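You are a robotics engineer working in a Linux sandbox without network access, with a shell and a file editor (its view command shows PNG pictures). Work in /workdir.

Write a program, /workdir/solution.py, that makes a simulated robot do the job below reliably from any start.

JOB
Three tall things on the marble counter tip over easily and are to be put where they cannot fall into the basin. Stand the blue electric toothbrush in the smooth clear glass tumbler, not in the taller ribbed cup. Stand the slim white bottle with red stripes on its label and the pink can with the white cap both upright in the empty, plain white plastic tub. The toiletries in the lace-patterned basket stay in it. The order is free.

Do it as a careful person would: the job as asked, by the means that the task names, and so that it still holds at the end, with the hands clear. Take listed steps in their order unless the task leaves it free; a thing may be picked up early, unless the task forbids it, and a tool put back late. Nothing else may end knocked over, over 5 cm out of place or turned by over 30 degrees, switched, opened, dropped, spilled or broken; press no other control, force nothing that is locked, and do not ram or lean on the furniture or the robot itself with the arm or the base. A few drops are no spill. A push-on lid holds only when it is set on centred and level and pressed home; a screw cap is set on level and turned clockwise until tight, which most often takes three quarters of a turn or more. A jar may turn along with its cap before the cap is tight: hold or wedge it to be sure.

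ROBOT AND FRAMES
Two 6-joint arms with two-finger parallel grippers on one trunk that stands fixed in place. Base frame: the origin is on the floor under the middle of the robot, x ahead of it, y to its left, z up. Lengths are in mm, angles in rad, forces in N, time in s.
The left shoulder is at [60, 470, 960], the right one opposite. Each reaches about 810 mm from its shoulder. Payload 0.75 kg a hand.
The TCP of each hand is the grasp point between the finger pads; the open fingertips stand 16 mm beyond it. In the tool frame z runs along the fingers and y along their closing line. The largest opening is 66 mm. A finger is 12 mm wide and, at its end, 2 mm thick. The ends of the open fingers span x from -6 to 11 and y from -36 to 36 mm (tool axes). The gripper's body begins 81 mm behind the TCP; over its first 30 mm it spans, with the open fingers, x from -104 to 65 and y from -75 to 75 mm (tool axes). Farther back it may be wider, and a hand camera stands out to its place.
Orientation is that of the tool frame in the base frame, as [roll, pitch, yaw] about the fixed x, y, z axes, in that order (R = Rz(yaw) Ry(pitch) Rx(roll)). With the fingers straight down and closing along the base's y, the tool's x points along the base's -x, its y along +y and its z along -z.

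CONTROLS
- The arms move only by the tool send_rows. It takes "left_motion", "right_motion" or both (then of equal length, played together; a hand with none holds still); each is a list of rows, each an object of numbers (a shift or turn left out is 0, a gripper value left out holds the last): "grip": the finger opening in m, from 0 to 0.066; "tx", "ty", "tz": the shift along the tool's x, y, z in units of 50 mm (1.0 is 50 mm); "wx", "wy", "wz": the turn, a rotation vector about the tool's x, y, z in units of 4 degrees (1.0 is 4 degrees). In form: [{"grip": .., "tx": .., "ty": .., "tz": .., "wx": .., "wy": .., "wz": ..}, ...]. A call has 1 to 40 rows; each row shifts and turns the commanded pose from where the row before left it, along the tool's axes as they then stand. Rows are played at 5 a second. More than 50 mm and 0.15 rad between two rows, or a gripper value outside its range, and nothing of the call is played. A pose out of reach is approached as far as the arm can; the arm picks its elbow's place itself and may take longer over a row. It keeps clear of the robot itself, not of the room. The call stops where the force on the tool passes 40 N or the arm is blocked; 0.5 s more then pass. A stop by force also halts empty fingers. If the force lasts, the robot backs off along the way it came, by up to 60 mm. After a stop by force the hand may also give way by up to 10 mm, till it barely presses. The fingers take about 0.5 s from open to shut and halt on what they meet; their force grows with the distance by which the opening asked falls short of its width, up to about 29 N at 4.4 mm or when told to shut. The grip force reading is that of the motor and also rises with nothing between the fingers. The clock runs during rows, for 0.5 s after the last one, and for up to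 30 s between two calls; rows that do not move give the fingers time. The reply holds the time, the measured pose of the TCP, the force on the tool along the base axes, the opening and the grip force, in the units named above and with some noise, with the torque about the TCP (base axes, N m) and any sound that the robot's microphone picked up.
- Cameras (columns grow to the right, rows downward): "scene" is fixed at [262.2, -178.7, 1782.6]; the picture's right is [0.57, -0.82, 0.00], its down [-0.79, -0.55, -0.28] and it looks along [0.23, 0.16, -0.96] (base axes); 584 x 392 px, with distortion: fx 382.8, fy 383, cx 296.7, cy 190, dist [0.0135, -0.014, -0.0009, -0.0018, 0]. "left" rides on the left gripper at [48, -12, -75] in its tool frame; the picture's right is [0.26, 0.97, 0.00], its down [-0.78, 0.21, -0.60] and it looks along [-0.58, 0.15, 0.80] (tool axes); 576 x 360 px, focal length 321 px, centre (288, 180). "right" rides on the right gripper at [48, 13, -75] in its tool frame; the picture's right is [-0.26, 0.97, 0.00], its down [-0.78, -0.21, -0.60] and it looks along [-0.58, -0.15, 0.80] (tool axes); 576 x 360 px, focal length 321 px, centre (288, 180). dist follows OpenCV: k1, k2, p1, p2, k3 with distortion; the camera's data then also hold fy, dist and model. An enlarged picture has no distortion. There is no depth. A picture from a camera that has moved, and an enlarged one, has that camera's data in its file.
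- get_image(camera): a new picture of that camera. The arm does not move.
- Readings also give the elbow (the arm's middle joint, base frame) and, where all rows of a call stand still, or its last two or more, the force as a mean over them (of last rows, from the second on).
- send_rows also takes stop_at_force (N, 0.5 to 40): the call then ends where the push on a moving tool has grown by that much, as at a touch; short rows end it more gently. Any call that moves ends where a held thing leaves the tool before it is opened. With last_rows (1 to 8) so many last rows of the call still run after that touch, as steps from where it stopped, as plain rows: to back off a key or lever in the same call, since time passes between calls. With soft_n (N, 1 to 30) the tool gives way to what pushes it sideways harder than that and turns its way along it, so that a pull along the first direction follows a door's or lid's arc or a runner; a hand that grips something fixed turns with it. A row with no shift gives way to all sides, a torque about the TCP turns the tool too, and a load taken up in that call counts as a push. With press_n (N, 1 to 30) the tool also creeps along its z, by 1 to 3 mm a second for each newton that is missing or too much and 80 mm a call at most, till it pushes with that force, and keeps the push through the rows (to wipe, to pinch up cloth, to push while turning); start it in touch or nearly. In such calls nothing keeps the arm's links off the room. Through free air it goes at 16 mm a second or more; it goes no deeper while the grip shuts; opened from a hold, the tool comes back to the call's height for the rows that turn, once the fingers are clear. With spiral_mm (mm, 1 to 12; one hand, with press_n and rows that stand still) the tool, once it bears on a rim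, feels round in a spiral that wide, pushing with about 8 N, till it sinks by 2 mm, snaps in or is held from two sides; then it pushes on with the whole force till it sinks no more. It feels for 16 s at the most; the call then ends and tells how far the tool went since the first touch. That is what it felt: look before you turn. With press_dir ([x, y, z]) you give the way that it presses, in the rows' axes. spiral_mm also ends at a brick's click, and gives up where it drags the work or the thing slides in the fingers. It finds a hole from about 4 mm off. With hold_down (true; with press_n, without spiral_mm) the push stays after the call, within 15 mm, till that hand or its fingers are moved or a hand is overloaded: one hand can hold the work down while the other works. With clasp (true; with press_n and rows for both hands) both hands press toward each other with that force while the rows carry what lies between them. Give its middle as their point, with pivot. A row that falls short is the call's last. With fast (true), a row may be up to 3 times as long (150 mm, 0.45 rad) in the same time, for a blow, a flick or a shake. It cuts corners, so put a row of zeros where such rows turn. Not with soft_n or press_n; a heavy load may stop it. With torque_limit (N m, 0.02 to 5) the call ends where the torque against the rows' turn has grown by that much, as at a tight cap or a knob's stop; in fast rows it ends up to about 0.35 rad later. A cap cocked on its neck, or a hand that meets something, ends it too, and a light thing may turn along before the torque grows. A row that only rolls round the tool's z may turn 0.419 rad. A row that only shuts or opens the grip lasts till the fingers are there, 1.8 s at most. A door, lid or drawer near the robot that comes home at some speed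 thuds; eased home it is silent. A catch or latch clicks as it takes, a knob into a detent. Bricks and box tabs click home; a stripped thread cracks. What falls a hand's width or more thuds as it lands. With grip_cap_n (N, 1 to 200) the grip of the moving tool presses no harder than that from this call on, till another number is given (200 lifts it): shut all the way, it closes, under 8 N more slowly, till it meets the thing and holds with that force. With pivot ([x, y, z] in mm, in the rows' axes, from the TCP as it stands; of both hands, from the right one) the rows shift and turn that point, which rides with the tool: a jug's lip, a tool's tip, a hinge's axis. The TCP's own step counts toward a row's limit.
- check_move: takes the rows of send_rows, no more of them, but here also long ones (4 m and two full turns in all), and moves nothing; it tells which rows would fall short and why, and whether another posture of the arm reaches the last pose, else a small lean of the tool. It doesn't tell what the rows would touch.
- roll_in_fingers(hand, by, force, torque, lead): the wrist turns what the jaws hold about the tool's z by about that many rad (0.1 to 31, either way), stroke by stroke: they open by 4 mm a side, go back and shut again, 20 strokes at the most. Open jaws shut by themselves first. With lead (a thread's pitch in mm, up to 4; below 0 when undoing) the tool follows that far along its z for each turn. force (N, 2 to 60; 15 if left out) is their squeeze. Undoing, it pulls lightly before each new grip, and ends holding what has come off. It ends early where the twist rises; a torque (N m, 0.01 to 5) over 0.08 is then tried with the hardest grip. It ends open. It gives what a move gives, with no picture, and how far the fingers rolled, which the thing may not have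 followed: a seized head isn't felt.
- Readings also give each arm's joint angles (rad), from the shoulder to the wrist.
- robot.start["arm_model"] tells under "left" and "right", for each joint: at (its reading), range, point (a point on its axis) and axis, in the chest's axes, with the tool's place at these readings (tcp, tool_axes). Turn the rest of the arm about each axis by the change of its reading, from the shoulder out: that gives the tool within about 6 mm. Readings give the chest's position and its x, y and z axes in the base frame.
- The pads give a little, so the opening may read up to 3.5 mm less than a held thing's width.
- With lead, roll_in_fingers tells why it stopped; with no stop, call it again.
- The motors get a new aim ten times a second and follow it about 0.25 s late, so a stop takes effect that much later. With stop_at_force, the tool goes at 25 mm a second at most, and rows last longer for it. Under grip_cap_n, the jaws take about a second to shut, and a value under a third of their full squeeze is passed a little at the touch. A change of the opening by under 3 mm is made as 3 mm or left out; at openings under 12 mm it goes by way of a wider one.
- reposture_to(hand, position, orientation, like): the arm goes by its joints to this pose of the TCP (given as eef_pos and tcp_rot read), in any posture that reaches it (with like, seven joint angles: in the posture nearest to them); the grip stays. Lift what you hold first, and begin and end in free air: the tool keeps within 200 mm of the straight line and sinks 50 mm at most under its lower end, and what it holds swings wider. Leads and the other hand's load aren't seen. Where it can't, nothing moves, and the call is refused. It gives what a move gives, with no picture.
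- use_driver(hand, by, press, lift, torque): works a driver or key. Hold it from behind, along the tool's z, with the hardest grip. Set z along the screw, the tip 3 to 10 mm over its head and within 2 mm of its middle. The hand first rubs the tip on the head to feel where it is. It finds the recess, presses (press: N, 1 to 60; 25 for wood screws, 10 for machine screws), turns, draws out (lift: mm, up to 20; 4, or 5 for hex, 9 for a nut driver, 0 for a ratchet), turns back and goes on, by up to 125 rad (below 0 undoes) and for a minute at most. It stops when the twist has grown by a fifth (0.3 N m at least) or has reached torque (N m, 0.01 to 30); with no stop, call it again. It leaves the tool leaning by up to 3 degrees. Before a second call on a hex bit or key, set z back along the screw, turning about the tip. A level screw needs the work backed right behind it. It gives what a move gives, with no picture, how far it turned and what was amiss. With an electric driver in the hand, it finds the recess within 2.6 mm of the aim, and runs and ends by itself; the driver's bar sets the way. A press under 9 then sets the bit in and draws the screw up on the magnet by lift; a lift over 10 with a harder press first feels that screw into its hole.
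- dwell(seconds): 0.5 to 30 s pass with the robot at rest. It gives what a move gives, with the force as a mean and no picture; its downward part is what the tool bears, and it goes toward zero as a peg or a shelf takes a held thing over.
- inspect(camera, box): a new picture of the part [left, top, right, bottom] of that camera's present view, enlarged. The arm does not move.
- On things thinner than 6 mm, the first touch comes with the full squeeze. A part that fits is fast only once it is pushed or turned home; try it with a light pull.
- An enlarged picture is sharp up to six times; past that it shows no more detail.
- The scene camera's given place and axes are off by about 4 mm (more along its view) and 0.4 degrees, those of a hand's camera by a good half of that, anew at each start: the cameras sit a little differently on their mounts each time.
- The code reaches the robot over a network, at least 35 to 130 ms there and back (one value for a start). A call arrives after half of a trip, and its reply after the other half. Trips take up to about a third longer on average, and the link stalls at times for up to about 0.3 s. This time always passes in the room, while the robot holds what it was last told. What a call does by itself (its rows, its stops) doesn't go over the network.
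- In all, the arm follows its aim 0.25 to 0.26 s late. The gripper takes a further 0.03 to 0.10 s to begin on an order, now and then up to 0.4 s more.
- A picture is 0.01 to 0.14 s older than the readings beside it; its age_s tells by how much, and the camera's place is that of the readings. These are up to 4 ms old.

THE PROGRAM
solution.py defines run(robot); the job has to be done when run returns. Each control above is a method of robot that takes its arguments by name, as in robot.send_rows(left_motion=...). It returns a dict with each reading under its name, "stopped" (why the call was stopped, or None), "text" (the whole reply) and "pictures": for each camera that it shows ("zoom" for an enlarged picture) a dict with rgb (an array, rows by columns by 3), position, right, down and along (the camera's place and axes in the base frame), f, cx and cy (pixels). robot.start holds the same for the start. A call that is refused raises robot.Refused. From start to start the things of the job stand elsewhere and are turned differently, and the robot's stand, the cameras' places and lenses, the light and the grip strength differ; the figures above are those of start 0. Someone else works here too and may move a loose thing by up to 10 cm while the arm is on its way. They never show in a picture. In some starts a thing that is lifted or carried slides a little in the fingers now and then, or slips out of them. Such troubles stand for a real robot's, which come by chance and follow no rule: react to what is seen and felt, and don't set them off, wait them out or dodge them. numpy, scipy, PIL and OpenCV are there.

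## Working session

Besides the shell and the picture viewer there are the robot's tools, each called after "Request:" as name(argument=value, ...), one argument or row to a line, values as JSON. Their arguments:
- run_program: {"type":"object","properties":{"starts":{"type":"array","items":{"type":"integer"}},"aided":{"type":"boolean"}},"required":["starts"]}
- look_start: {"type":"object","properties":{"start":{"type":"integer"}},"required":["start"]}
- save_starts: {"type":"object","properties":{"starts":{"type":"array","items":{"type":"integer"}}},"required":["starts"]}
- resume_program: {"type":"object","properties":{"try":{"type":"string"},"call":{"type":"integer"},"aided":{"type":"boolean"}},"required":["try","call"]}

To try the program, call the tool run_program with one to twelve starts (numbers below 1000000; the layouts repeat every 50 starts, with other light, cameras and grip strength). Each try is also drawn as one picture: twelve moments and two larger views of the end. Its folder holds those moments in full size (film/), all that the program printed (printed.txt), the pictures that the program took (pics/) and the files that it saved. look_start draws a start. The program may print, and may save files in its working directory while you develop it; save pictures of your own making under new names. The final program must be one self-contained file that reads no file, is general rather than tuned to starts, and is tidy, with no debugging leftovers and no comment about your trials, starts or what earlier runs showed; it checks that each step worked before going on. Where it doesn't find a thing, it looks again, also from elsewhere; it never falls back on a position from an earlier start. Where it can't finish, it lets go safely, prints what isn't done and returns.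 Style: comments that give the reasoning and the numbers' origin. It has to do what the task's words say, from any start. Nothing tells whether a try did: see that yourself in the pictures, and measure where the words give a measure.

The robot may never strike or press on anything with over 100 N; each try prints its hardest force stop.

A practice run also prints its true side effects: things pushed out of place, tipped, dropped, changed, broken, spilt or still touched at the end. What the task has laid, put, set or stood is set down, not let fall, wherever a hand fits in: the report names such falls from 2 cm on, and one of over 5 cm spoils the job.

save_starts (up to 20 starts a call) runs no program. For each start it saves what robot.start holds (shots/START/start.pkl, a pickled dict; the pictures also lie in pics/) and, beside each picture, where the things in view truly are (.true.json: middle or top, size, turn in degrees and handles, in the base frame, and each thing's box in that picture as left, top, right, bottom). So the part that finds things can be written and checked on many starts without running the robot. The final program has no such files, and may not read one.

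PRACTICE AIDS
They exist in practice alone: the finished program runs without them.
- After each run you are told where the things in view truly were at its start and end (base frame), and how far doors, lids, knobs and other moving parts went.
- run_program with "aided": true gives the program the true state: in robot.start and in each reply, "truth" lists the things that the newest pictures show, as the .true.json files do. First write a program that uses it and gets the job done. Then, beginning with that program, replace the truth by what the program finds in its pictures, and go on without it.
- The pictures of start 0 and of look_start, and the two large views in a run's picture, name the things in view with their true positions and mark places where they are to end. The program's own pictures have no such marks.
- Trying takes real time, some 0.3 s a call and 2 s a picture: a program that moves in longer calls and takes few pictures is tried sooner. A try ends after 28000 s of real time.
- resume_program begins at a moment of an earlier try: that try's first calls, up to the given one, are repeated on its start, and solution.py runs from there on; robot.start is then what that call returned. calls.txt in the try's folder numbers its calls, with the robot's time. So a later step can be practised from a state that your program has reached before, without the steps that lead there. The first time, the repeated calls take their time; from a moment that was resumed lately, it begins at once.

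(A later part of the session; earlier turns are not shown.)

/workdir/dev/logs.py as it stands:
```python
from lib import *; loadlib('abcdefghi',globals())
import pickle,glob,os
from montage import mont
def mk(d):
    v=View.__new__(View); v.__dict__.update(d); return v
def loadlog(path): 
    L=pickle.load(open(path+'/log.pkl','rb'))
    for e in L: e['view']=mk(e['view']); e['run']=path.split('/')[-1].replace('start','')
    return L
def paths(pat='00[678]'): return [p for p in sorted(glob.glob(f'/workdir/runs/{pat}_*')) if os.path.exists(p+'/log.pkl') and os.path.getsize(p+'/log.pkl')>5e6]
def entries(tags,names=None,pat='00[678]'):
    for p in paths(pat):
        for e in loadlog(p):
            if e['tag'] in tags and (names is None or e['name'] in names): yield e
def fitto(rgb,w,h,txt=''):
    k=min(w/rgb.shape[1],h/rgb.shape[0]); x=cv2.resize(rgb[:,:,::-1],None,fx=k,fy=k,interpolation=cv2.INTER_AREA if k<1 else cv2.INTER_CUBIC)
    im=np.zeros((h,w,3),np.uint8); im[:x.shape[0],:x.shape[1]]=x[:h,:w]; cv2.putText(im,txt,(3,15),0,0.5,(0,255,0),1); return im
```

```bash
cd /workdir; cat src/k_work.py
```

```text
# ---------------------------------------------------------------------------
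# The work
# ---------------------------------------------------------------------------

# How far a hand's camera searches (sideways, along, away): at first by the arm's whole
# error, then by what that changes in a short step.
WIDE, NARROW = (33, 32, 25), (9, 9, 9)
# Least quality of a fit in a hand's picture: half the usual. The bottle is white before
# white, and dull in the hand's shadow.
SIGHTED = {"brush": 0.16, "bottle": 0.08, "can": 0.17}
EMPTY = 2.5  # a smaller opening holds nothing; the brush's neck reads 4 at the least
# High over the counter's front edge, whence the hands' cameras look down on it.
LOOKOUT = {side: np.array([280.0, 130.0 * s, 1180.0, -0.1 * s, 1.35, 0.0])
           for side, s in SIDE.items()}


@dataclass
class Hold:
    """A thing in the fingers: how it was taken, and how far it has slid down since."""
    first: Thing  # in tool axes
    taken: np.ndarray  # the hand's pose, as read
    slide: float = 0.0

    def slid_by(self, slide):
        return self.first.moved(-slide * self.first.axis)

    @property
    def thing(self):
        return self.slid_by(self.slide)

    @property
    def lowest(self):
        """Spheres round the thing if it slid on as far as it can."""
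        return load_spheres(self.slid_by(SLIDE_ROOM[self.first.name]))

    def pose_for(self, job):
        """The pose, as the arm reads it, at which the thing is at the job's goal."""
        error = (self.taken - job.take) * [1, 1, 1, 0, 1, 1]
        # The arm's share of the error turns with the hand, the scene camera's does not.
        error[:3] = turned(error[:3], 0.7 * (job.put[3] - job.take[3]))
        return shifted(job.put + error, self.slide * job.goal.axis)


def squared(pose, axis):
    """The nearest pose whose fingers close square to an axis."""
    _, y, z = axes_of(pose).T
    y = unit(y - (y @ axis) * axis)
    x = unit(np.cross(y, z))
    return pose_of(pose[:3], np.column_stack([x, y, np.cross(x, y)]), pose)


class Work:
    def __init__(self, robot):
        self.robot = robot
        self.arms = {side: Arm(robot, side) for side in SIDE}
        self.scene_camera = View(robot.start["pictures"]["scene"])
        self.shift = None
        self.things = {}
        self.stood = set()  # what a hand's camera has seen standing in its vessel
        self.slipped = set()  # what has fallen from the fingers and not been taken up since
        self.failed = []
        self.stops = 0  # by force, in the present move

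    # -- Looking ------------------------------------------------------------

    def counter_view(self):
        """All of the counter that a thing may be on, with room for any shift at first."""
        if self.shift is None:
            return enlarge(self.robot, (300, -450, COUNTER), (820, 430, COUNTER + 220), tiles=2)
        x, y = self.shift
        return enlarge(self.robot, (x + 290, y - 370, COUNTER), (x + 810, y + 320, COUNTER + 220), 2)

    def survey(self):
        """Finds everything afresh, with the arms out of the way."""
        self.park()
        view = self.counter_view()
        if self.shift is None:
            self.shift = find_shift(view)
        known, self.things = self.things, find_things(view, self.shift, self.things)
        keep("survey", view, self)
        for name in self.stood - self.things.keys():
            # Little may show of a thing in a vessel, so no sight of it is no sign of harm.
            if HOME[name] in self.things and is_in(known[name].foot, self.things[HOME[name]]):
                self.things[name] = known[name]
        self.stood &= self.things.keys()
        for arm in self.arms.values():
            if len(self.things) < len(ENOUGH):
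                self.look_with(arm, known)

    def look_with(self, arm, known):
        """Adds what a hand's camera finds of the missing things."""
        try:
            self.travel(arm, LOOKOUT[arm.side])
        except Trouble:
            return
        view = arm.picture()
        keep("lookout", view, self, arm)
        hand = [part[len(FOREARM_SPHERES) + len(PALM) + 1:] for part in arm_spheres(arm.side, arm.pose)[:2]]
        # This camera is off by some degrees, which shows as another shift of the room.
        shift = find_shift(view)
        error = np.array([*(shift - self.shift), 0])
        expected = {name: thing.moved(error) for name, thing in {**known, **self.things}.items()}
        # With the fingers across it, its picture also lends itself more to chance fits.
        found = find_things(view, shift, expected, 1 - sphere_mask(view, *hand), doubt=0.08)
        both = [found[name].foot - self.things[name].foot for name in found.keys() & self.things.keys()]
        error = np.median(both + [error], 0) * [1, 1, 0]
        self.things = {**{name: thing.moved(-error) for name, thing in found.items()}, **self.things}
        self.park()

    def free_view(self, view, arm, pose, load=None):
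        """1 where the arm, at a pose, hides nothing in the scene camera's picture."""
        centres, radii, _ = arm_spheres(arm.side, pose, arm.width, load)
        return 1 - sphere_mask(view, centres - arm.error, radii + 10)

    def check_unmoved(self, arm):
        view = self.counter_view()
        seen = self.free_view(view, arm, arm.pose)
        now = find_things(view, self.shift, self.things, seen, fallen=False)
        keep("pre_scene", view, self, arm)
        moved = [name for name, old in self.things.items() if name in now and old.upright
                 and np.linalg.norm(now[name].foot - old.foot) > 18]
        if moved:
            self.things.update({name: now[name] for name in moved})
            raise Trouble(f"the {' and the '.join(moved)} moved")

    def vessel_moved(self, arm, hold):
        """Looks at the vessel that the thing is going into, and notes where it is now."""
        old = self.things[HOME[hold.thing.name]]
        view = enlarge(self.robot, old.foot - (170, 170, -40), old.foot + (170, 170, 100))
        seen = self.free_view(view, arm, arm.pose, load_spheres(hold.thing))
        new = find_vessel(view, self.shift, old.name, old, seen)
        keep("hover_scene", view, self, arm)
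        if new is None:
            raise Trouble(f"the {old.name} is no longer where it was")
        turn = wrap(2 * (new.yaw - old.yaw)) / 2
        if np.linalg.norm(new.foot - old.foot) < 7 and abs(turn) < 0.1:
            return False
        for name, thing in self.things.items():
            if name in HOME and is_in(thing.foot, old):
                self.things[name] = replace(thing, foot=new.foot + turned(thing.foot - old.foot, turn))
        self.things[old.name] = new
        return True

    def sight(self, arm, job, guess, reach):
        view = arm.picture()
        seen, quality = locate_close(view, guess, job.grip.height, reach, lean=0.12)
        note("sight", quality, seen, seen.at(job.grip.height) - guess.at(job.grip.height))
        keep("sight", view, self, arm, seen)
        if quality < SIGHTED[job.name]:
            raise Unseen(f"the {job.name} is not before the fingers")
        return seen

    def first_sight(self, arm, job):
        """A hand that is higher than it reads sees too little; it then tries lower down."""
        thing = self.things[job.name]
        try:
            return self.sight(arm, job, thing, WIDE)
        except Unseen:
            lower = shifted(arm.pose, -25 * thing.axis)
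            if clearance(arm.side, lower, self.solids(arm))[0] < 0:
                raise
        for _ in range(2):
            arm.step_to(lower)
        return self.sight(arm, job, thing, WIDE)

    def check_hold(self, arm, job, hold):
        """Looks whether the thing is still there, and notes how far it has slid."""
        view, name = arm.picture(), job.name
        if arm.width < EMPTY:
            raise Trouble(f"the {name} slipped out")
        half = SLIDE_ROOM[name] / 2
        guess = arm.in_base_axes(hold.slid_by(half - 3))
        seen, quality = locate_close(view, guess, job.grip.height, (3, half + 6, 9), lean=0.08)
        keep("held", view, self, arm, seen)
        # With only the slide unknown, even a dull fit in the hand's shadow tells it well.
        if quality > 0.02:
            held = arm.in_tool_axes(seen)
            hold.slide = hold.first.foot @ hold.first.axis - held.foot @ held.axis
        note("hold", quality, hold.slide, np.degrees(arm.in_tool_axes(seen).axis - hold.first.axis), arm.width)

    # -- Moving -------------------------------------------------------------

    def solids(self, arm, without=()):
        """What is in the way, placed as this arm's readings have it."""
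        solids = gather(fixtures(self.shift), self.things, without)
        solids[:, :3] += arm.error
        return solids

    def way(self, arm, goal, solids, hold=None, urgent=False):
        """A clear path from where the tool is; a held thing stays upright on it."""
        opening, load, slid = OPEN, None, None
        if hold:
            opening, load, slid = arm.width, load_spheres(hold.thing), hold.lowest
        path, gap = route(arm.side, arm.pose, goal, solids, opening, load, slid)
        ends = clearance(arm.side, path[[0, -1]], solids, opening, load)[0]
        note("way", gap, None, ends)
        if gap < min(5, ends.min() - 3) and not urgent:
            raise Trouble("there is no clear way")
        return path

    def travel(self, arm, goal, urgent=False, opening=OPEN):
        """Moves the empty hand. The command's lead over the tool is given up on the way."""
        path = self.way(arm, goal, self.solids(arm), urgent=urgent)
        arm.follow(path + np.linspace(arm.aim - path[0], 0, len(path)), FREE, grip=opening)

    def park(self):
        for side, arm in self.arms.items():
            for _ in range(3):
                if path_steps(np.array([arm.pose, PARK[side]]))[0] < 70:
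                    break
                try:
                    if self.shift is None:
                        # Nothing has been seen yet: first back from the counter, over all on it.
                        x, y, z, yaw, _, bank = arm.aim
                        arm.go(np.array([x - 70, y, max(z, PARK[side][2]), yaw, 1.4, bank]), FREE)
                        arm.go(PARK[side], FREE, grip=OPEN)
                    else:
                        self.travel(arm, PARK[side], urgent=True)
                except Stopped as stop:
                    print(stop)
            arm.error = np.zeros(3)

    def despite_friction(self, arm, move, *arguments):
        """Makes a move. Near full stretch, friction alone may pass for a push and stop it."""
        try:
            move(*arguments)
        except Stopped as stop:
            self.stops += 1
            if self.stops > 3 or arm.width < EMPTY:
                raise
            print(stop)

    def rise(self, arm, height):
        """Goes straight up. Friction may swallow the first 35 mm of the command."""
        goal = raised(arm.side, arm.pose, height + 5)
        for _ in range(6):
            self.despite_friction(arm, arm.step_to, goal)
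            trace("rise", arm)
            if arm.pose[2] > goal[2] - 10:
                return
        raise Trouble("the arm does not rise")

    def withdraw(self, arm, thing, width):
        """Opens, and draws the fingers back from a thing the way they came in."""
        arm.grip(width, rows=4)
        trace("open", arm)
        # A little upward, since friction lets the hand sag as it draws in.
        arm.shift(8 * UP - STAND_OFF * way_in(arm.pose, thing.axis))
        trace("back", arm)

    # -- Taking and setting down --------------------------------------------

    def approach(self, arm, job):
        """Brings the open fingers round a thing, steered by the hand's camera."""
        thing, seen = self.things[job.name], self.first_sight(arm, job)
        for count in range(9):
            error = seen.at(job.grip.height) - thing.at(job.grip.height)
            if np.linalg.norm(error) > 50:  # no arm is that far off: the fit is on the wall
                raise Unseen(f"the {job.name} is not before the fingers")
            arm.error = error
            goal = squared(shifted(job.take, arm.error), seen.axis)
            miss, (_, closing, _) = (goal - arm.pose)[:3], axes_of(arm.pose).T
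            trace("approach", arm, goal - arm.pose)
            ahead, aside, along = np.abs([square_to(seen.axis, goal), closing, seen.axis] @ miss)
            askew = abs(closing @ seen.axis)
            # Friction may not let the hand come to rest any nearer: in time, less will do.
            if max(ahead / 4, aside / 3, along / 5, askew / 0.03) < (1 if count < 6 else 2):
                return seen
            # At 42 mm the tips are still clear of the can; at 16 they are beside its middle.
            distance = 42 if ahead > 52 or (ahead > 28 and aside > 5) else 16 if ahead > 28 else 0
            arm.step_to(backed_off(goal, thing.axis, distance))
            seen = self.sight(arm, job, seen, NARROW)
        raise Trouble("the hand does not get to its place")

    def take(self, arm, job):
        thing, height = self.things[job.name], job.grip.height
        self.travel(arm, backed_off(job.take, thing.axis, STAND_OFF), opening=job.grip.opening)
        self.check_unmoved(arm)
        try:
            held = arm.in_tool_axes(self.approach(arm, job))
            # Closing centres the thing between the pads and sets it square to them.
            axis, point = unit(held.axis * [1, 0, 1]), held.at(height)
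            hold = Hold(Thing(job.name, point * [1, 0, 1] - height * axis, axis),
                        shifted(arm.pose, point[1] * axes_of(arm.pose)[:, 1]))
            arm.grip(0, rows=8)
            trace("shut", arm)
            width = 2 * radius_at(job.name, height)
            if not max(width - 8, EMPTY) < arm.width < width + 9:
                raise Trouble(f"the fingers did not close on the {job.name}")
        except Trouble:
            self.withdraw(arm, thing, job.grip.opening)
            raise
        return hold

    def carry(self, arm, job, hold):
        """Brings the thing over its goal; gives the job, which a moved vessel changes."""
        to_vessel, looked = in_vessel(job.goal), False
        for _ in range(20):
            hover = shifted(hold.pose_for(job), rise_over(job.goal) * UP)
            # Over a vessel it must be high enough to move sideways; else any height will do.
            if np.linalg.norm((hover - arm.pose) * [2, 2, to_vessel, HAND, HAND, HAND]) < 30:
                return job
            solids = self.solids(arm, [job.name])
            path = self.way(arm, hover, solids, hold)
            # It goes in legs of 180 mm, with a look at the hold after each; of 25 mm
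            # where a slide would make the foot catch something.
            exposed = load_gap(path, hold.lowest, solids)[1:] < 3
            level = np.linalg.norm(np.diff(path[:, :2], axis=0), axis=-1)
            end = np.searchsorted(np.cumsum(np.maximum(path_steps(path) / 180, exposed * level / 25)), 1)
            if to_vessel and not looked and (look := self.last_look(arm, hold, path)) <= end:
                end, looked = look, True
            if end:
                # The command keeps its lead over the tool, which friction still asks for.
                self.despite_friction(arm, arm.follow, path[:end + 1] + arm.aim - path[0], CARRY)
                trace("carried", arm, end, exposed.sum(), path[min(end, len(path) - 1)] - arm.pose)
                self.check_hold(arm, job, hold)
            if to_vessel and looked and self.vessel_moved(arm, hold):
                solids = gather(fixtures(self.shift), self.things, [job.name])
                job, looked = redirected(job, spots_for(job.name, self.things), solids), False
                if job is None:
                    raise Trouble("the vessel has moved out of this hand's reach")
        raise Trouble("the hand does not get to its place")

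    def last_look(self, arm, hold, path):
        """The last point of a path, short of the rim, at which the vessel is in sight."""
        vessel, load = self.things[HOME[hold.thing.name]], load_spheres(hold.thing)
        rim = self.scene_camera.project(rim_of(vessel))
        for index in range(len(path) - 1, 0, -3):
            foot = path[index, :3] + axes_of(path[index]) @ hold.thing.foot - arm.error
            near = np.linalg.norm((rim_of(vessel) - foot)[..., :2], axis=-1).min() < 40
            if not near and not is_in(foot, vessel):
                if sample(self.free_view(self.scene_camera, arm, path[index], load), rim).mean() > 0.6:
                    return index
        return 0

    def sink(self, arm, goal):
        """Goes down to goal or beyond, till the command goes on and the soft arm does not."""
        pushed = 0.0
        for _ in range(30):
            left = arm.pose[2] - goal[2]
            # Friction alone halts the arm for some 12 mm of command, for up to 36 where it
            # turns round, and reads as up to 9 N. The higher up, the likelier it is that.
            # From some 23 N on, the fingers would slide down the thing.
            firm = arm.lift_force > (8 if pushed > max(10 + 2 * left, 12) else 14)
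            if firm or pushed > 38 or left < -28:
                break
            step = (goal - arm.pose) * (0.7 if left > 6 and not pushed else 0)
            step[2] = -np.clip(left / 2.5, 5, 16)
            height = arm.pose[2]
            arm.go(arm.aim + step)
            sunk = height - arm.pose[2]
            pushed = 0.0 if sunk > -0.3 * step[2] else pushed - step[2] - sunk
            trace("lower", arm, arm.pose - goal, pushed)
        if firm or pushed:
            arm.shift(max(pushed, 12 * firm) * UP)  # else the hand would drop as it lets go
        return firm or pushed > 0

    def set_down(self, arm, job, hold):
        """Carries the thing to its goal and leaves it there; gives it as the arm has it."""
        job = self.carry(arm, job, hold)
        borne = self.sink(arm, hold.pose_for(job))
        if abs(arm.pose[2] - hold.pose_for(job)[2]) > 15:
            self.check_hold(arm, job, hold)  # a slide may account for it
        # The arm's error in height changes by up to 17 mm from place to place.
        if not borne or abs(arm.pose[2] - hold.pose_for(job)[2]) > 28:
            raise Trouble(f"the {job.name} does not come to rest at its place")
        left = arm.in_base_axes(hold.thing)
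        self.things[job.name] = job.goal
        self.withdraw(arm, job.goal, job.grip.release)
        return left

    def aside(self, job):
        """The job with the free marble nearest to the thing's old place for its end."""
        thing = self.things[job.name]
        solids = gather(fixtures(self.shift), self.things, [job.name])
        if gap_to(solids, thing.at([45]), 0) > 26:
            return replace(job, put=job.take, goal=thing)
        for spot in spare_spots(thing.foot, self.shift, solids):
            if other := redirected(job, [spot], solids):
                return other
        raise Trouble("there is no free place in reach")

    def give_up(self, arm, job, hold):
        """Stands the thing on free marble, or else lowers it till it rests, and lets go."""
        try:
            if arm.width > EMPTY and self.things[job.name].upright:
                foot = arm.in_base_axes(hold.thing).foot - arm.error
                vessel = self.things[HOME[job.name]]
                under_hover = COUNTER + RIM[vessel.name] + HOVER - foot[2]
                if under_hover > 0 and is_in(foot, vessel, margin=-30):
                    self.rise(arm, under_hover)
                self.set_down(arm, self.aside(job), hold)
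                return
        except Trouble as trouble:
            print(trouble)
        held = arm.in_base_axes(hold.thing).moved(-arm.error)
        self.things[job.name] = Thing(job.name, footing(held.foot, self.things), UP)
        try:
            if arm.width > EMPTY:
                self.sink(arm, shifted(arm.pose, self.things[job.name].foot - held.foot))
            else:
                self.slipped.add(job.name)
        finally:
            self.withdraw(arm, held, job.grip.release)

    def move(self, job):
        arm, self.stops = self.arms[job.side], 0
        self.stood.discard(job.name)
        self.slipped.discard(job.name)
        hold = self.take(arm, job)
        try:
            self.rise(arm, LIFT)
            self.check_hold(arm, job, hold)
            # So near the counter, a new grip costs little; a second slide could lose it.
            tries = sum(other.name == job.name for other in self.failed)
            if hold.slide > 8 and in_vessel(job.goal) and tries < 2:
                raise Trouble(f"the {job.name} slid in the fingers")
            left = self.set_down(arm, job, hold)
        except Trouble as trouble:
            note("TROUBLE " + str(trouble), 0, None)
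            self.give_up(arm, job, hold)
            raise
        seen = self.sight(arm, job, left, (20, 12, 20))
        self.things[job.name] = self.things[job.name].moved((seen.foot - left.foot) * [1, 1, 0])
        if in_vessel(job.goal):
            self.stood.add(job.name)

    # -- The whole job ------------------------------------------------------

    def at_home(self, name):
        """Whether a thing stands in its vessel. The brush may lean on the tumbler's rim."""
        thing, vessel = self.things.get(name), self.things.get(HOME[name])
        return bool(thing and vessel and is_in(thing.foot, vessel)
                    and (thing.upright or name == "brush" and thing.axis[2] > 0.8))

    def undone(self):
        """What has fallen into its vessel may sit badly there: it is set down anew."""
        return [name for name in HOME if not self.at_home(name) or name in self.slipped]

    def next_job(self):
        def cost(job):
            # What has gone wrong is rather tried another way.
            alike = [(o.name, o.side, o.take[4]) == (job.name, job.side, job.take[4])
                     for o in self.failed]
            return job.cost + 0.15 * sum(alike) ** 2

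        room = fixtures(self.shift)
        todo = [name for name in self.undone() if {name, HOME[name]} <= self.things.keys()]
        jobs = plan([name for name in todo if self.things[name].upright], room, self.things)
        for name in todo:
            if not self.things[name].upright:
                # A fallen thing may roll away: it goes first, unless it is hemmed in.
                options = rescues(self.things[name], self.shift, gather(room, self.things, [name]))
                jobs += [replace(job, cost=job.cost - 3) for job in options]
        return min(jobs, key=cost, default=None)

    def do(self):
        self.survey()
        idle = 0
        for _ in range(18):  # three moves, and five times as many for mishaps
            if not self.undone() or idle > 2:
                break
            job = self.next_job()
            idle = 0 if job else idle + 1
            try:
                if job:
                    note("JOB " + job.name + " " + job.side, job.cost, None, job.take, job.put, job.grip.height, job.goal)
                    self.move(job)
            except Trouble as trouble:
                print(f"{trouble}; looking again")
                self.failed.append(job)
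                if isinstance(trouble, Unseen):
                    self.park()
                    del self.things[job.name]  # its old place is to count for nothing
            self.survey()
        for name in self.undone():
            fault = "was not set down" if self.at_home(name) else "is not seen standing"
            print(f"Not done: the {name} {fault} in the {HOME[name]}.")


def run(robot):
    Work(robot).do()
```

```bash
cd /workdir/dev; cat pert.py; cat summ.py; python summ.py 015
```

```text
# ---- practice only: wrong beliefs, as if something had been moved or missed ----
ST={}
_survey=Work.survey; _find=find_things; _unmoved=Work.check_unmoved
def _p_survey(self):
    if 'rng' not in ST:
        ST['rng']=rng=np.random.default_rng(int(abs(self.scene_camera.position[2]*10))); ST['n']=0
        ST['mode']=MODE or str(rng.choice(['thing','vessel','hide'])); ST['at']=int(rng.integers(0,3)) if ST['mode']!='hide' else 0
        if ST['mode']=='hide':
            ST['hide']=str(rng.choice(['bottle','bottle','brush','can','glass','tub'])); print('HIDE',ST['hide'])
    _survey(self); rng=ST['rng']
    if ST['n']==ST['at'] and ST['mode']!='hide':
        job=self.next_job(); name=job.name if ST['mode']=='thing' else HOME[job.name]; old=dict(self.things)
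        for _ in range(200):
            d=rng.uniform(35,100)*heading(rng.uniform(0,7)); t=old[name].moved(d)
            group=[name]+[k for k in HOME if name in RIM and is_in(old[k].foot,old[name])]
            r={'tub':85,'glass':48}.get(name,32)
            if gap_to(gather(fixtures(self.shift),old,group),t.at([r+1]),0)<r or marble_depth(t.foot,self.shift)<r*.7: continue
            self.things={**old,**{k:old[k].moved(d) for k in group}}
            j=self.next_job()
            if j and j.name==job.name: print('WRONG',name,d.round()); ST['skip']=ST['mode']=='vessel'; break
        else: self.things=old
    ST['n']+=1
def find_things(view,shift,known,*a,**k):
    th=_find(view,shift,known,*a,**k)
    if ST.get('hide') and ST['n']==0 and not a: th.pop(ST['hide'],None)
    return th
def _p_unmoved(self,arm):
    if not ST.pop('skip',False): _unmoved(self,arm)
Work.survey=_p_survey; Work.check_unmoved=_p_unmoved
MODE=None
import sys,glob,re
for p in sorted(glob.glob(f'/workdir/runs/{sys.argv[1]}_*'),key=lambda p:int(p.split('start')[-1])):
    try: L=open(p+'/trace.txt').read().split('\n')
    except: print(p,'none'); continue
    out=p.split('/')[-1]; last=None
    for l in L:
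        w=l.split()
        if not w: continue
        if w[0]=='JOB': out+=f'\n  {w[1]} {w[2][0]} c{w[3]}'
        elif w[0]=='sight': out+=f' s{w[1][1:]}'
        elif w[0]=="hold": out+=f" h{w[1][1:]}"+(f"({m})" if abs(m:=round(float(w[2])))>5 else "")
        elif w[0]=='way' and float(w[1])<14: out+=f' way{w[1]}'
        elif w[0] in('PRINT','STOP','TXT','TROUBLE'): out+=' <'+l.strip()[:60]+'>'
        elif len(w)>2 and w[2]=='lower': last=l
        elif len(w)>2 and w[2]=='open' and last:
            m=re.search(r'\[([^\]]*)\] (\S+)( T.*)?$',last[last.index('F['):].split('] ',1)[1]); out+=f' left{float(m[1].split()[2]):.0f}'
            if m[3]: out+=' '+m[3][m[3].index('tilt'):].replace('.0','').replace('tilt ','t').split(',')[0]
            last=None
    print(out)
015_start3
  brush r c0.48 s.39 s.39 s.40 s.41 h.36 h.37 h.38 h.42 left-1 t2 z[907 s.36
  can r c0.45 s.47 s.45 s.44 s.43 h.46 h.46 h.43 h.45 left5 t1 z[899 s.45 <PRINT WRONG bottle [-31. -74.   0.]>
  bottle l c0.19 <PRINT the bottle moved; looking again>
  bottle l c0.31 s.19 s.20 s.13 s.18 h.22 h.20 h.19 h.18 h.18 left-4 t3 z[898 s.24
015_start4 <PRINT WRONG glass [26. 50.  0.]>
  brush r c0.31 s.36 s.42 s.42 s.49 h.38 h.33 h.31 h.32 left1 t2 z[907 s.40
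  bottle l c0.33 s.29 s.29 s.27 s.31 h.22 h.27 h.20 h.16 left-3 t0 z[899 s.22
  can r c0.17 s.45 s.49 s.52 s.50 h.42 h.36 h.43 h.42 h.43 left-2 t2 z[899 s.47
015_start6 <PRINT HIDE glass>
  bottle l c0.67 s.29 s.32 s.31 s.25 h.11(24) <TROUBLE the bottle slid in the fingers 0 T[543.0, 318.0, 966> left1 t2 z[895 <PRINT the bottle slid in the fingers; looking again>
  bottle l c0.66 s.28 s.30 s.28 s.27 h.14 h.21 h.24 h.14 left-1 t1 z[899 s.25
  can r c0.53 s.44 s.47 s.43 s.41 h.38 <STOP stopped in row 3 (right hand): the force on the tool pa> <PRINT the right arm was stopped: stopped in row 3 (right han> h.43 <STOP stopped in row 4 (right hand): the force on the tool pa> <PRINT the right arm was stopped: stopped in row 4 (right han> h.41 way9.12 h.37 way12.44 h.41 h.43 h.42(8) h.43(8) left4 t0 z[899 s.42
  brush r c0.01 s.33 s.43 s.49 s.52 h.38 h.32 h.30 left-0 t1 z[907 s.47
015_start8
  can r c0.55 s.48 s.50 s.45 s.48 h.15(38) <TROUBLE the can slid in the fingers 0 T[688.0, -90.0, 987.0]> h.15(34) left-2 t3 z[895 <PRINT the can slid in the fingers; looking again>
  bottle l c0.55 s.25 s.30 s.34 s.31 h.17(19) <TROUBLE the bottle slid in the fingers 0 T[606.0, 235.0, 969> left-1 t1 z[895 <PRINT the bottle slid in the fingers; looking again> <PRINT WRONG bottle [-36. -21.   0.]>
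  bottle l c0.53 <PRINT the bottle moved; looking again>
  can r c0.47 s.47 s.52 s.47 s.48 h.39 h.39 h.43 h.38 h.40 left-3 t1 z[899 s.49
  brush r c0.05 s.37 s.42 s.42 s.41 h.28 h.34 h.28 left1 t2 z[907 s.41
  bottle l c0.07 s.30 s.34 s.33 s.30 h.22 h.19 h.13 h.12 left1 t3 z[899 s.25
015_start9 <PRINT WRONG tub [28. 37.  0.]>
  bottle l c0.27 s.24 s.28 s.27 s.29 h.19 h.15 h.11 h.13 h.23 left-3 t0 z[899 s.28
  can r c0.23 s.41 s.51 s.47 s.45 h.39 way9.25 way9.25 h.40 h.38 h.43 h.40 left-3 t3 z[898 s.53
  brush r c0.01 s.33 s.49 s.57 s.60 h.46 way13.62 h.41 h.40 h.35 left1 t0 z[907 s.46
015_start11 <PRINT HIDE bottle>
  can r c0.15 s.45 s.43 s.44 s.46 h.37 h.37 h.38 h.37 left5 t1 z[899 s.46
  brush r c0.71 s.37 s.41 s.41 s.42 h.36 h.32 h.37 left-2 t1 z[907 s.36
  bottle l c0.70 s.18 s.22 s.27 s.28 h.21 way13.18 h.25 h.22 h.25 h.24 left3 t1 z[899 s.23
015_start13 <PRINT WRONG glass [64. 50.  0.]>
  brush r c0.22 s.35 s.43 s.48 s.49 h.37 h.30 h.29 <TROUBLE the glass is no longer where it was 0 T[498.0, -117.> h.34 left1 t1 z[895 <PRINT the glass is no longer where it was; looking again>
  brush r c0.15 s.35 s.35 s.33 s.34 h.25 h.19 h.19 h.24 h.22 left-1 t1 z[907 s.32
  can l c0.14 s.43 s.48 s.49 s.45 h.35 way13.01 h.33 h.34 h.41 h.41 left-1 t0 z[899 s.47
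  bottle l c0.07 s.23 s.24 s.20 s.19 h.20 way11.56 h.15 way13.95 h.13 left0 t0 z[899 s.25
015_start15
  brush r c0.23 s.43 s.45 s.55 s.53 h.44 h.38 h.40 left0 t1 z[907 s.39
  bottle l c0.23 s.23 s.29 s.28 s.28 h.22 <STOP stopped in row 6 (left hand): the held thing left the t> <TROUBLE the left arm was stopped: stopped in row 6 (left han> <PRINT the left arm was stopped: stopped in row 6 (left hand)>
  bottle l c-2.76 s.27 s.33 s.35 s.41 h.35(-12) h.27 h.27(-6) h.22 h.20 left-14 t4 z[894 s.23
  bottle l c0.22 s.23 s.22 s.26 s.30 h.17 h.17 h.19 h.18 h.16 left0 t1 z[899 s.23
  can r c0.17 s.44 s.43 s.48 s.47 h.37(15) <TROUBLE the can slid in the fingers 0 T[635.0, -59.0, 992.0]> left1 t0 z[895 <PRINT the can slid in the fingers; looking again>
  can r c0.21 s.41 s.41 s.42 s.47 h.42 way13.15 way13.15 h.43 way13.14 h.40 way13.13 h.37 way13.13 h.38 left-1 t2 z[899 s.44
015_start16 <PRINT HIDE glass>
  can l c0.05 s.44 s.44 s.44 s.40 h.35 way8.69 h.34 h.35 h.32 left0 t0 z[899 s.42
  brush r c0.04 s.40 s.47 s.51 s.56 h.48 way12.37 h.41 h.41 h.48 left0 t2 z[907 s.41
  bottle l c0.02 s.17 s.19 s.15 s.14 h.16 way13.16 h.18 h.19 h.18 left-0 t1 z[899 s.24
015_start18 <PRINT WRONG can [ 21. -91.   0.]>
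  can r c0.60 <PRINT the can moved; looking again>
  can r c0.72 way7.16 <PRINT the glass moved; looking again> way8.83
  can r c0.73 way7.08 s.43 s.46 s.50 s.46 h.37 h.34 h.38 h.37 h.38 left2 t1 z[899 s.48
  brush r c1.64 s.39 s.42 s.49 s.52 h.38 way13.52 h.31 h.31 h.34 left0 t0 z[907 s.33
  bottle r c1.63 s.26 s.25 s.27 s.28 h.22 h.15 h.20 h.19 h.20 left-2 t2 z[899 s.25
015_start20 <PRINT HIDE can>
  bottle l c0.93 s.16 s.21 s.24 s.27 h.13 h.19 h.18 left-1 t1 z[899 s.23
  can r c0.76 s.44 s.44 s.46 s.48 h.37 h.37 h.37 way12.57 h.41 h.39 h.39 h.39 h.40 h.47 h.44 left9 t0 z[899 s.50
  brush r c0.03 s.42 s.40 s.46 s.43 h.39 h.33 h.32 h.34 left0 t2 z[907 s.45
015_start21 <PRINT HIDE tub>
  brush r c0.01 s.31 s.34 s.38 s.36 h.32 h.31 h.32 left-1 t1 z[907 s.40
  bottle l c1.35 s.32 s.30 s.32 s.31 h.15 h.20 h.20 h.13 left-1 t0 z[899 s.26
  can r c1.41 way4.19 s.31 s.45 s.46 s.44 h.39 way9.56 h.41 way9.01 h.44 h.37 h.39 h.41 left-2 t3 z[899 s.52
```

```bash
cd /workdir/dev; cat build.py hooks.py drop.py; ls ../runs/015_start15; cat show.py
```

```text
import sys,glob,re
s=''.join(open(f).read() for f in sorted(glob.glob('/workdir/src/[a-z]_*.py')))
if sys.argv[1]=='final':
    s=re.sub(r'(?m)^ *(note|keep|trace)\(.*\n','',s)
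    s=s.replace('except Trouble as trouble:\n            self.give_up','except Trouble:\n            self.give_up')
else:
    s+=open('/workdir/dev/hooks.py').read()
    for extra in sys.argv[2:]: s+=open('/workdir/dev/'+extra).read()
compile(s,'solution.py','exec')
open('/workdir/solution.py','w').write(s); print(len(s.splitlines()),'lines')


# ---- development hooks ----
import pickle, builtins, time, traceback
NAMES={'electric toothbrush':'brush','colour developer bottle':'bottle','hair mousse can':'can','white plastic tub':'tub','tooth glass':'glass'}
OUT=[]; LOG=[]; SHORT=[]; REC=[None]
class Rec:
    def __init__(s,r): s.r=r; s.start=r.start; s.Refused=r.Refused; s.T={}; s.t=0; s.n=0; s.F={}; s.note(r.start)
    def note(s,rep):
        s.now={}; s.t=rep.get('t') or s.t
        for k in SIDE:
            if k+'_wrist_force' in rep: s.F[k]=rep[k+'_wrist_force']
        for x in rep.get('truth') or []:
            if x['name']=='tooth glass' and 'top' in x: x={**x,'centre':[*x['top'][:2],941.],'foot_top_z':[x['top'][2]-12,987.],'tilt':0}
            if 'foot_top_z' in x: s.T[NAMES.get(x['name'],x['name'])]=x; s.now[NAMES.get(x['name'],x['name'])]=x
    def __getattr__(s,n):
        def f(**k):
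            rep=getattr(s.r,n)(**k); s.n+=1; s.note(rep)
            if rep.get('stopped'): OUT.append(f'   STOP {rep["stopped"]}')
            for l in rep['text'].split('\n'):
                if 'sound' in l or 'reach' in l or 'heard' in l: OUT.append('   TXT '+l); SHORT.append(f'{s.n}:'+l[:60])
            return rep
        return f
def _f(x):
    if isinstance(x,Thing): return f'{x.name}@{x.foot.round(1)} ax{np.degrees(x.axis[:2]).round(1)}'+(f' yaw{np.degrees(x.yaw):.0f}' if x.name=='tub' else '')
    if isinstance(x,np.ndarray): return str((x*([1,1,1,57.3,57.3,57.3] if x.shape==(6,) else 1)).round(1))
    if isinstance(x,(float,np.floating)): return f'{x:.2f}'
    return str(x)
def _truth(name):
    x=REC[0].now.get(name)
    return f' T{x["centre"]} tilt {x["tilt"]} z{x["foot_top_z"]}' if x else ''
CUR=[None]
def print(*a): s=' '.join(map(str,a)); OUT.append('PRINT '+s); SHORT.append(f'{REC[0].n}:'+s)
def note(tag,*a):
    if tag.startswith('JOB'): CUR[0]=tag.split()[1]
    OUT.append(f'{tag} '+' '.join(_f(x) for x in a if x is not None)+_truth(tag if tag in ENOUGH else CUR[0]))
def trace(tag,arm,*a):
    OUT.append(f'  {REC[0].n} t{REC[0].t} {tag:8s} {_f(arm.pose)} lead{_f((arm.aim-arm.pose)[:3])} w{arm.width} F{REC[0].F[arm.side]} '+' '.join(map(_f,a))+_truth(CUR[0]))
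def keep(tag,view,work,arm=None,seen=None):
    d={k:view.__dict__[k] for k in ('rgb','position','axes','f','centre','size')}
    th=lambda t:(t.name,t.foot.copy(),t.axis.copy(),t.yaw)
    LOG.append(dict(tag=tag,n=REC[0].n,name=CUR[0],view=d,truth={k:dict(v) for k,v in REC[0].T.items()},now=list(REC[0].now),side=arm and arm.side,poses={s:a.pose.copy() for s,a in work.arms.items()},width=arm and arm.width,error=arm and arm.error.copy(),shift=work.shift,things={k:th(t) for k,t in work.things.items()},seen=seen and th(seen)))
_run=run
def run(robot):
    np.set_printoptions(suppress=True,linewidth=200)
    REC[0]=robot=Rec(robot); t0=time.process_time()
    try:
        if 'before' in globals(): before(robot)
        _run(robot)
    except Exception:
        OUT.append(traceback.format_exc()); SHORT.append(traceback.format_exc()[-500:])
    finally:
        pickle.dump(LOG,open('log.pkl','wb')); open('trace.txt','w').write('\n'.join(OUT))
        builtins.print(f'cpu {time.process_time()-t0:.0f}',' | '.join(SHORT)[:900])


# ---- practice only: let go of one thing on its way, tilted, to exercise the recovery ----
ST={}
_carry=Work.carry
def _drop_carry(self,arm,job,hold):
    if 'rng' not in ST:
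        ST['rng']=rng=np.random.default_rng(int(abs(self.scene_camera.position[2]*10)))
        ST['victim']=str(rng.choice(['bottle','bottle','brush','can']))
    rng=ST['rng']
    if job.name==ST['victim'] and 'done' not in ST and in_vessel(job.goal):
        ST['done']=True
        hover=shifted(hold.pose_for(job),rise_over(job.goal)*UP)
        path=self.way(arm,hover,self.solids(arm,[job.name]),hold)
        foot=np.array([p[:3]+axes_of(p)@hold.thing.foot for p in path])
        ok=np.where((gap_to(self.solids(arm,[job.name]),(foot*[1,1,0]+(COUNTER+60)*UP)[:,None],0)>35)&(foot[:,2]<COUNTER+120))[0]
        k=int(rng.choice(ok)) if len(ok) else 3
        arm.follow(path[:max(k,3)]+arm.aim-path[0],CARRY)
        a=rng.uniform(0,2*np.pi)
        arm.go(arm.aim+[0,0,5,0,0.33*np.cos(a),0.33*np.sin(a)],CARRY)
        arm.send(np.tile(arm.aim,(5,1)),[OPEN]*5); arm.send(np.tile(arm.aim,(5,1)),[0]*5)
        print('DROP',job.name)
        self.check_hold(arm,job,hold)
    return _carry(self,arm,job,hold)
Work.carry=_drop_carry
calls.txt
film
film.png
log.pkl
pics
printed.txt
solution.py
trace.txt
from logs import *
from thand import overlay
import sys
def T(t): return Thing(*t)
def draw(e,crop=None):
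    v=e['view']; im=v.rgb.copy()
    if e['seen'] is not None: return overlay(v,T(e['seen']),im)
    for k,t in e['things'].items():
        t=T(t)
        if k in PROFILE: overlay(v,t,im)
        else:
            for p in v.project(rim_of(t))[0]: cv2.circle(im,tuple((p*8).astype(int)),6,(0,255,0),-1,cv2.LINE_AA,3)
    return im
if __name__=='__main__':
    L=loadlog('/workdir/runs/'+sys.argv[1])
    if len(sys.argv)==2:
        print(' '.join(f"{i}:{e['tag']}({e['n']})" for i,e in enumerate(L))); sys.exit()
    idx=[int(a) for a in sys.argv[2:]]; hand=L[idx[0]]['tag'] in ('sight','held','lookout')
    w,h=(576,360) if hand else (800,640)
    ims=[fitto(np.ascontiguousarray(draw(L[i])[::-1,::-1]) if L[i]['tag'] in('sight','held','lookout') else draw(L[i]),w,h,f"{i} {L[i]['tag']}") for i in idx]
    cv2.imwrite('/tmp/show.png',mont(ims,min(len(ims),3 if hand else 2)))
```

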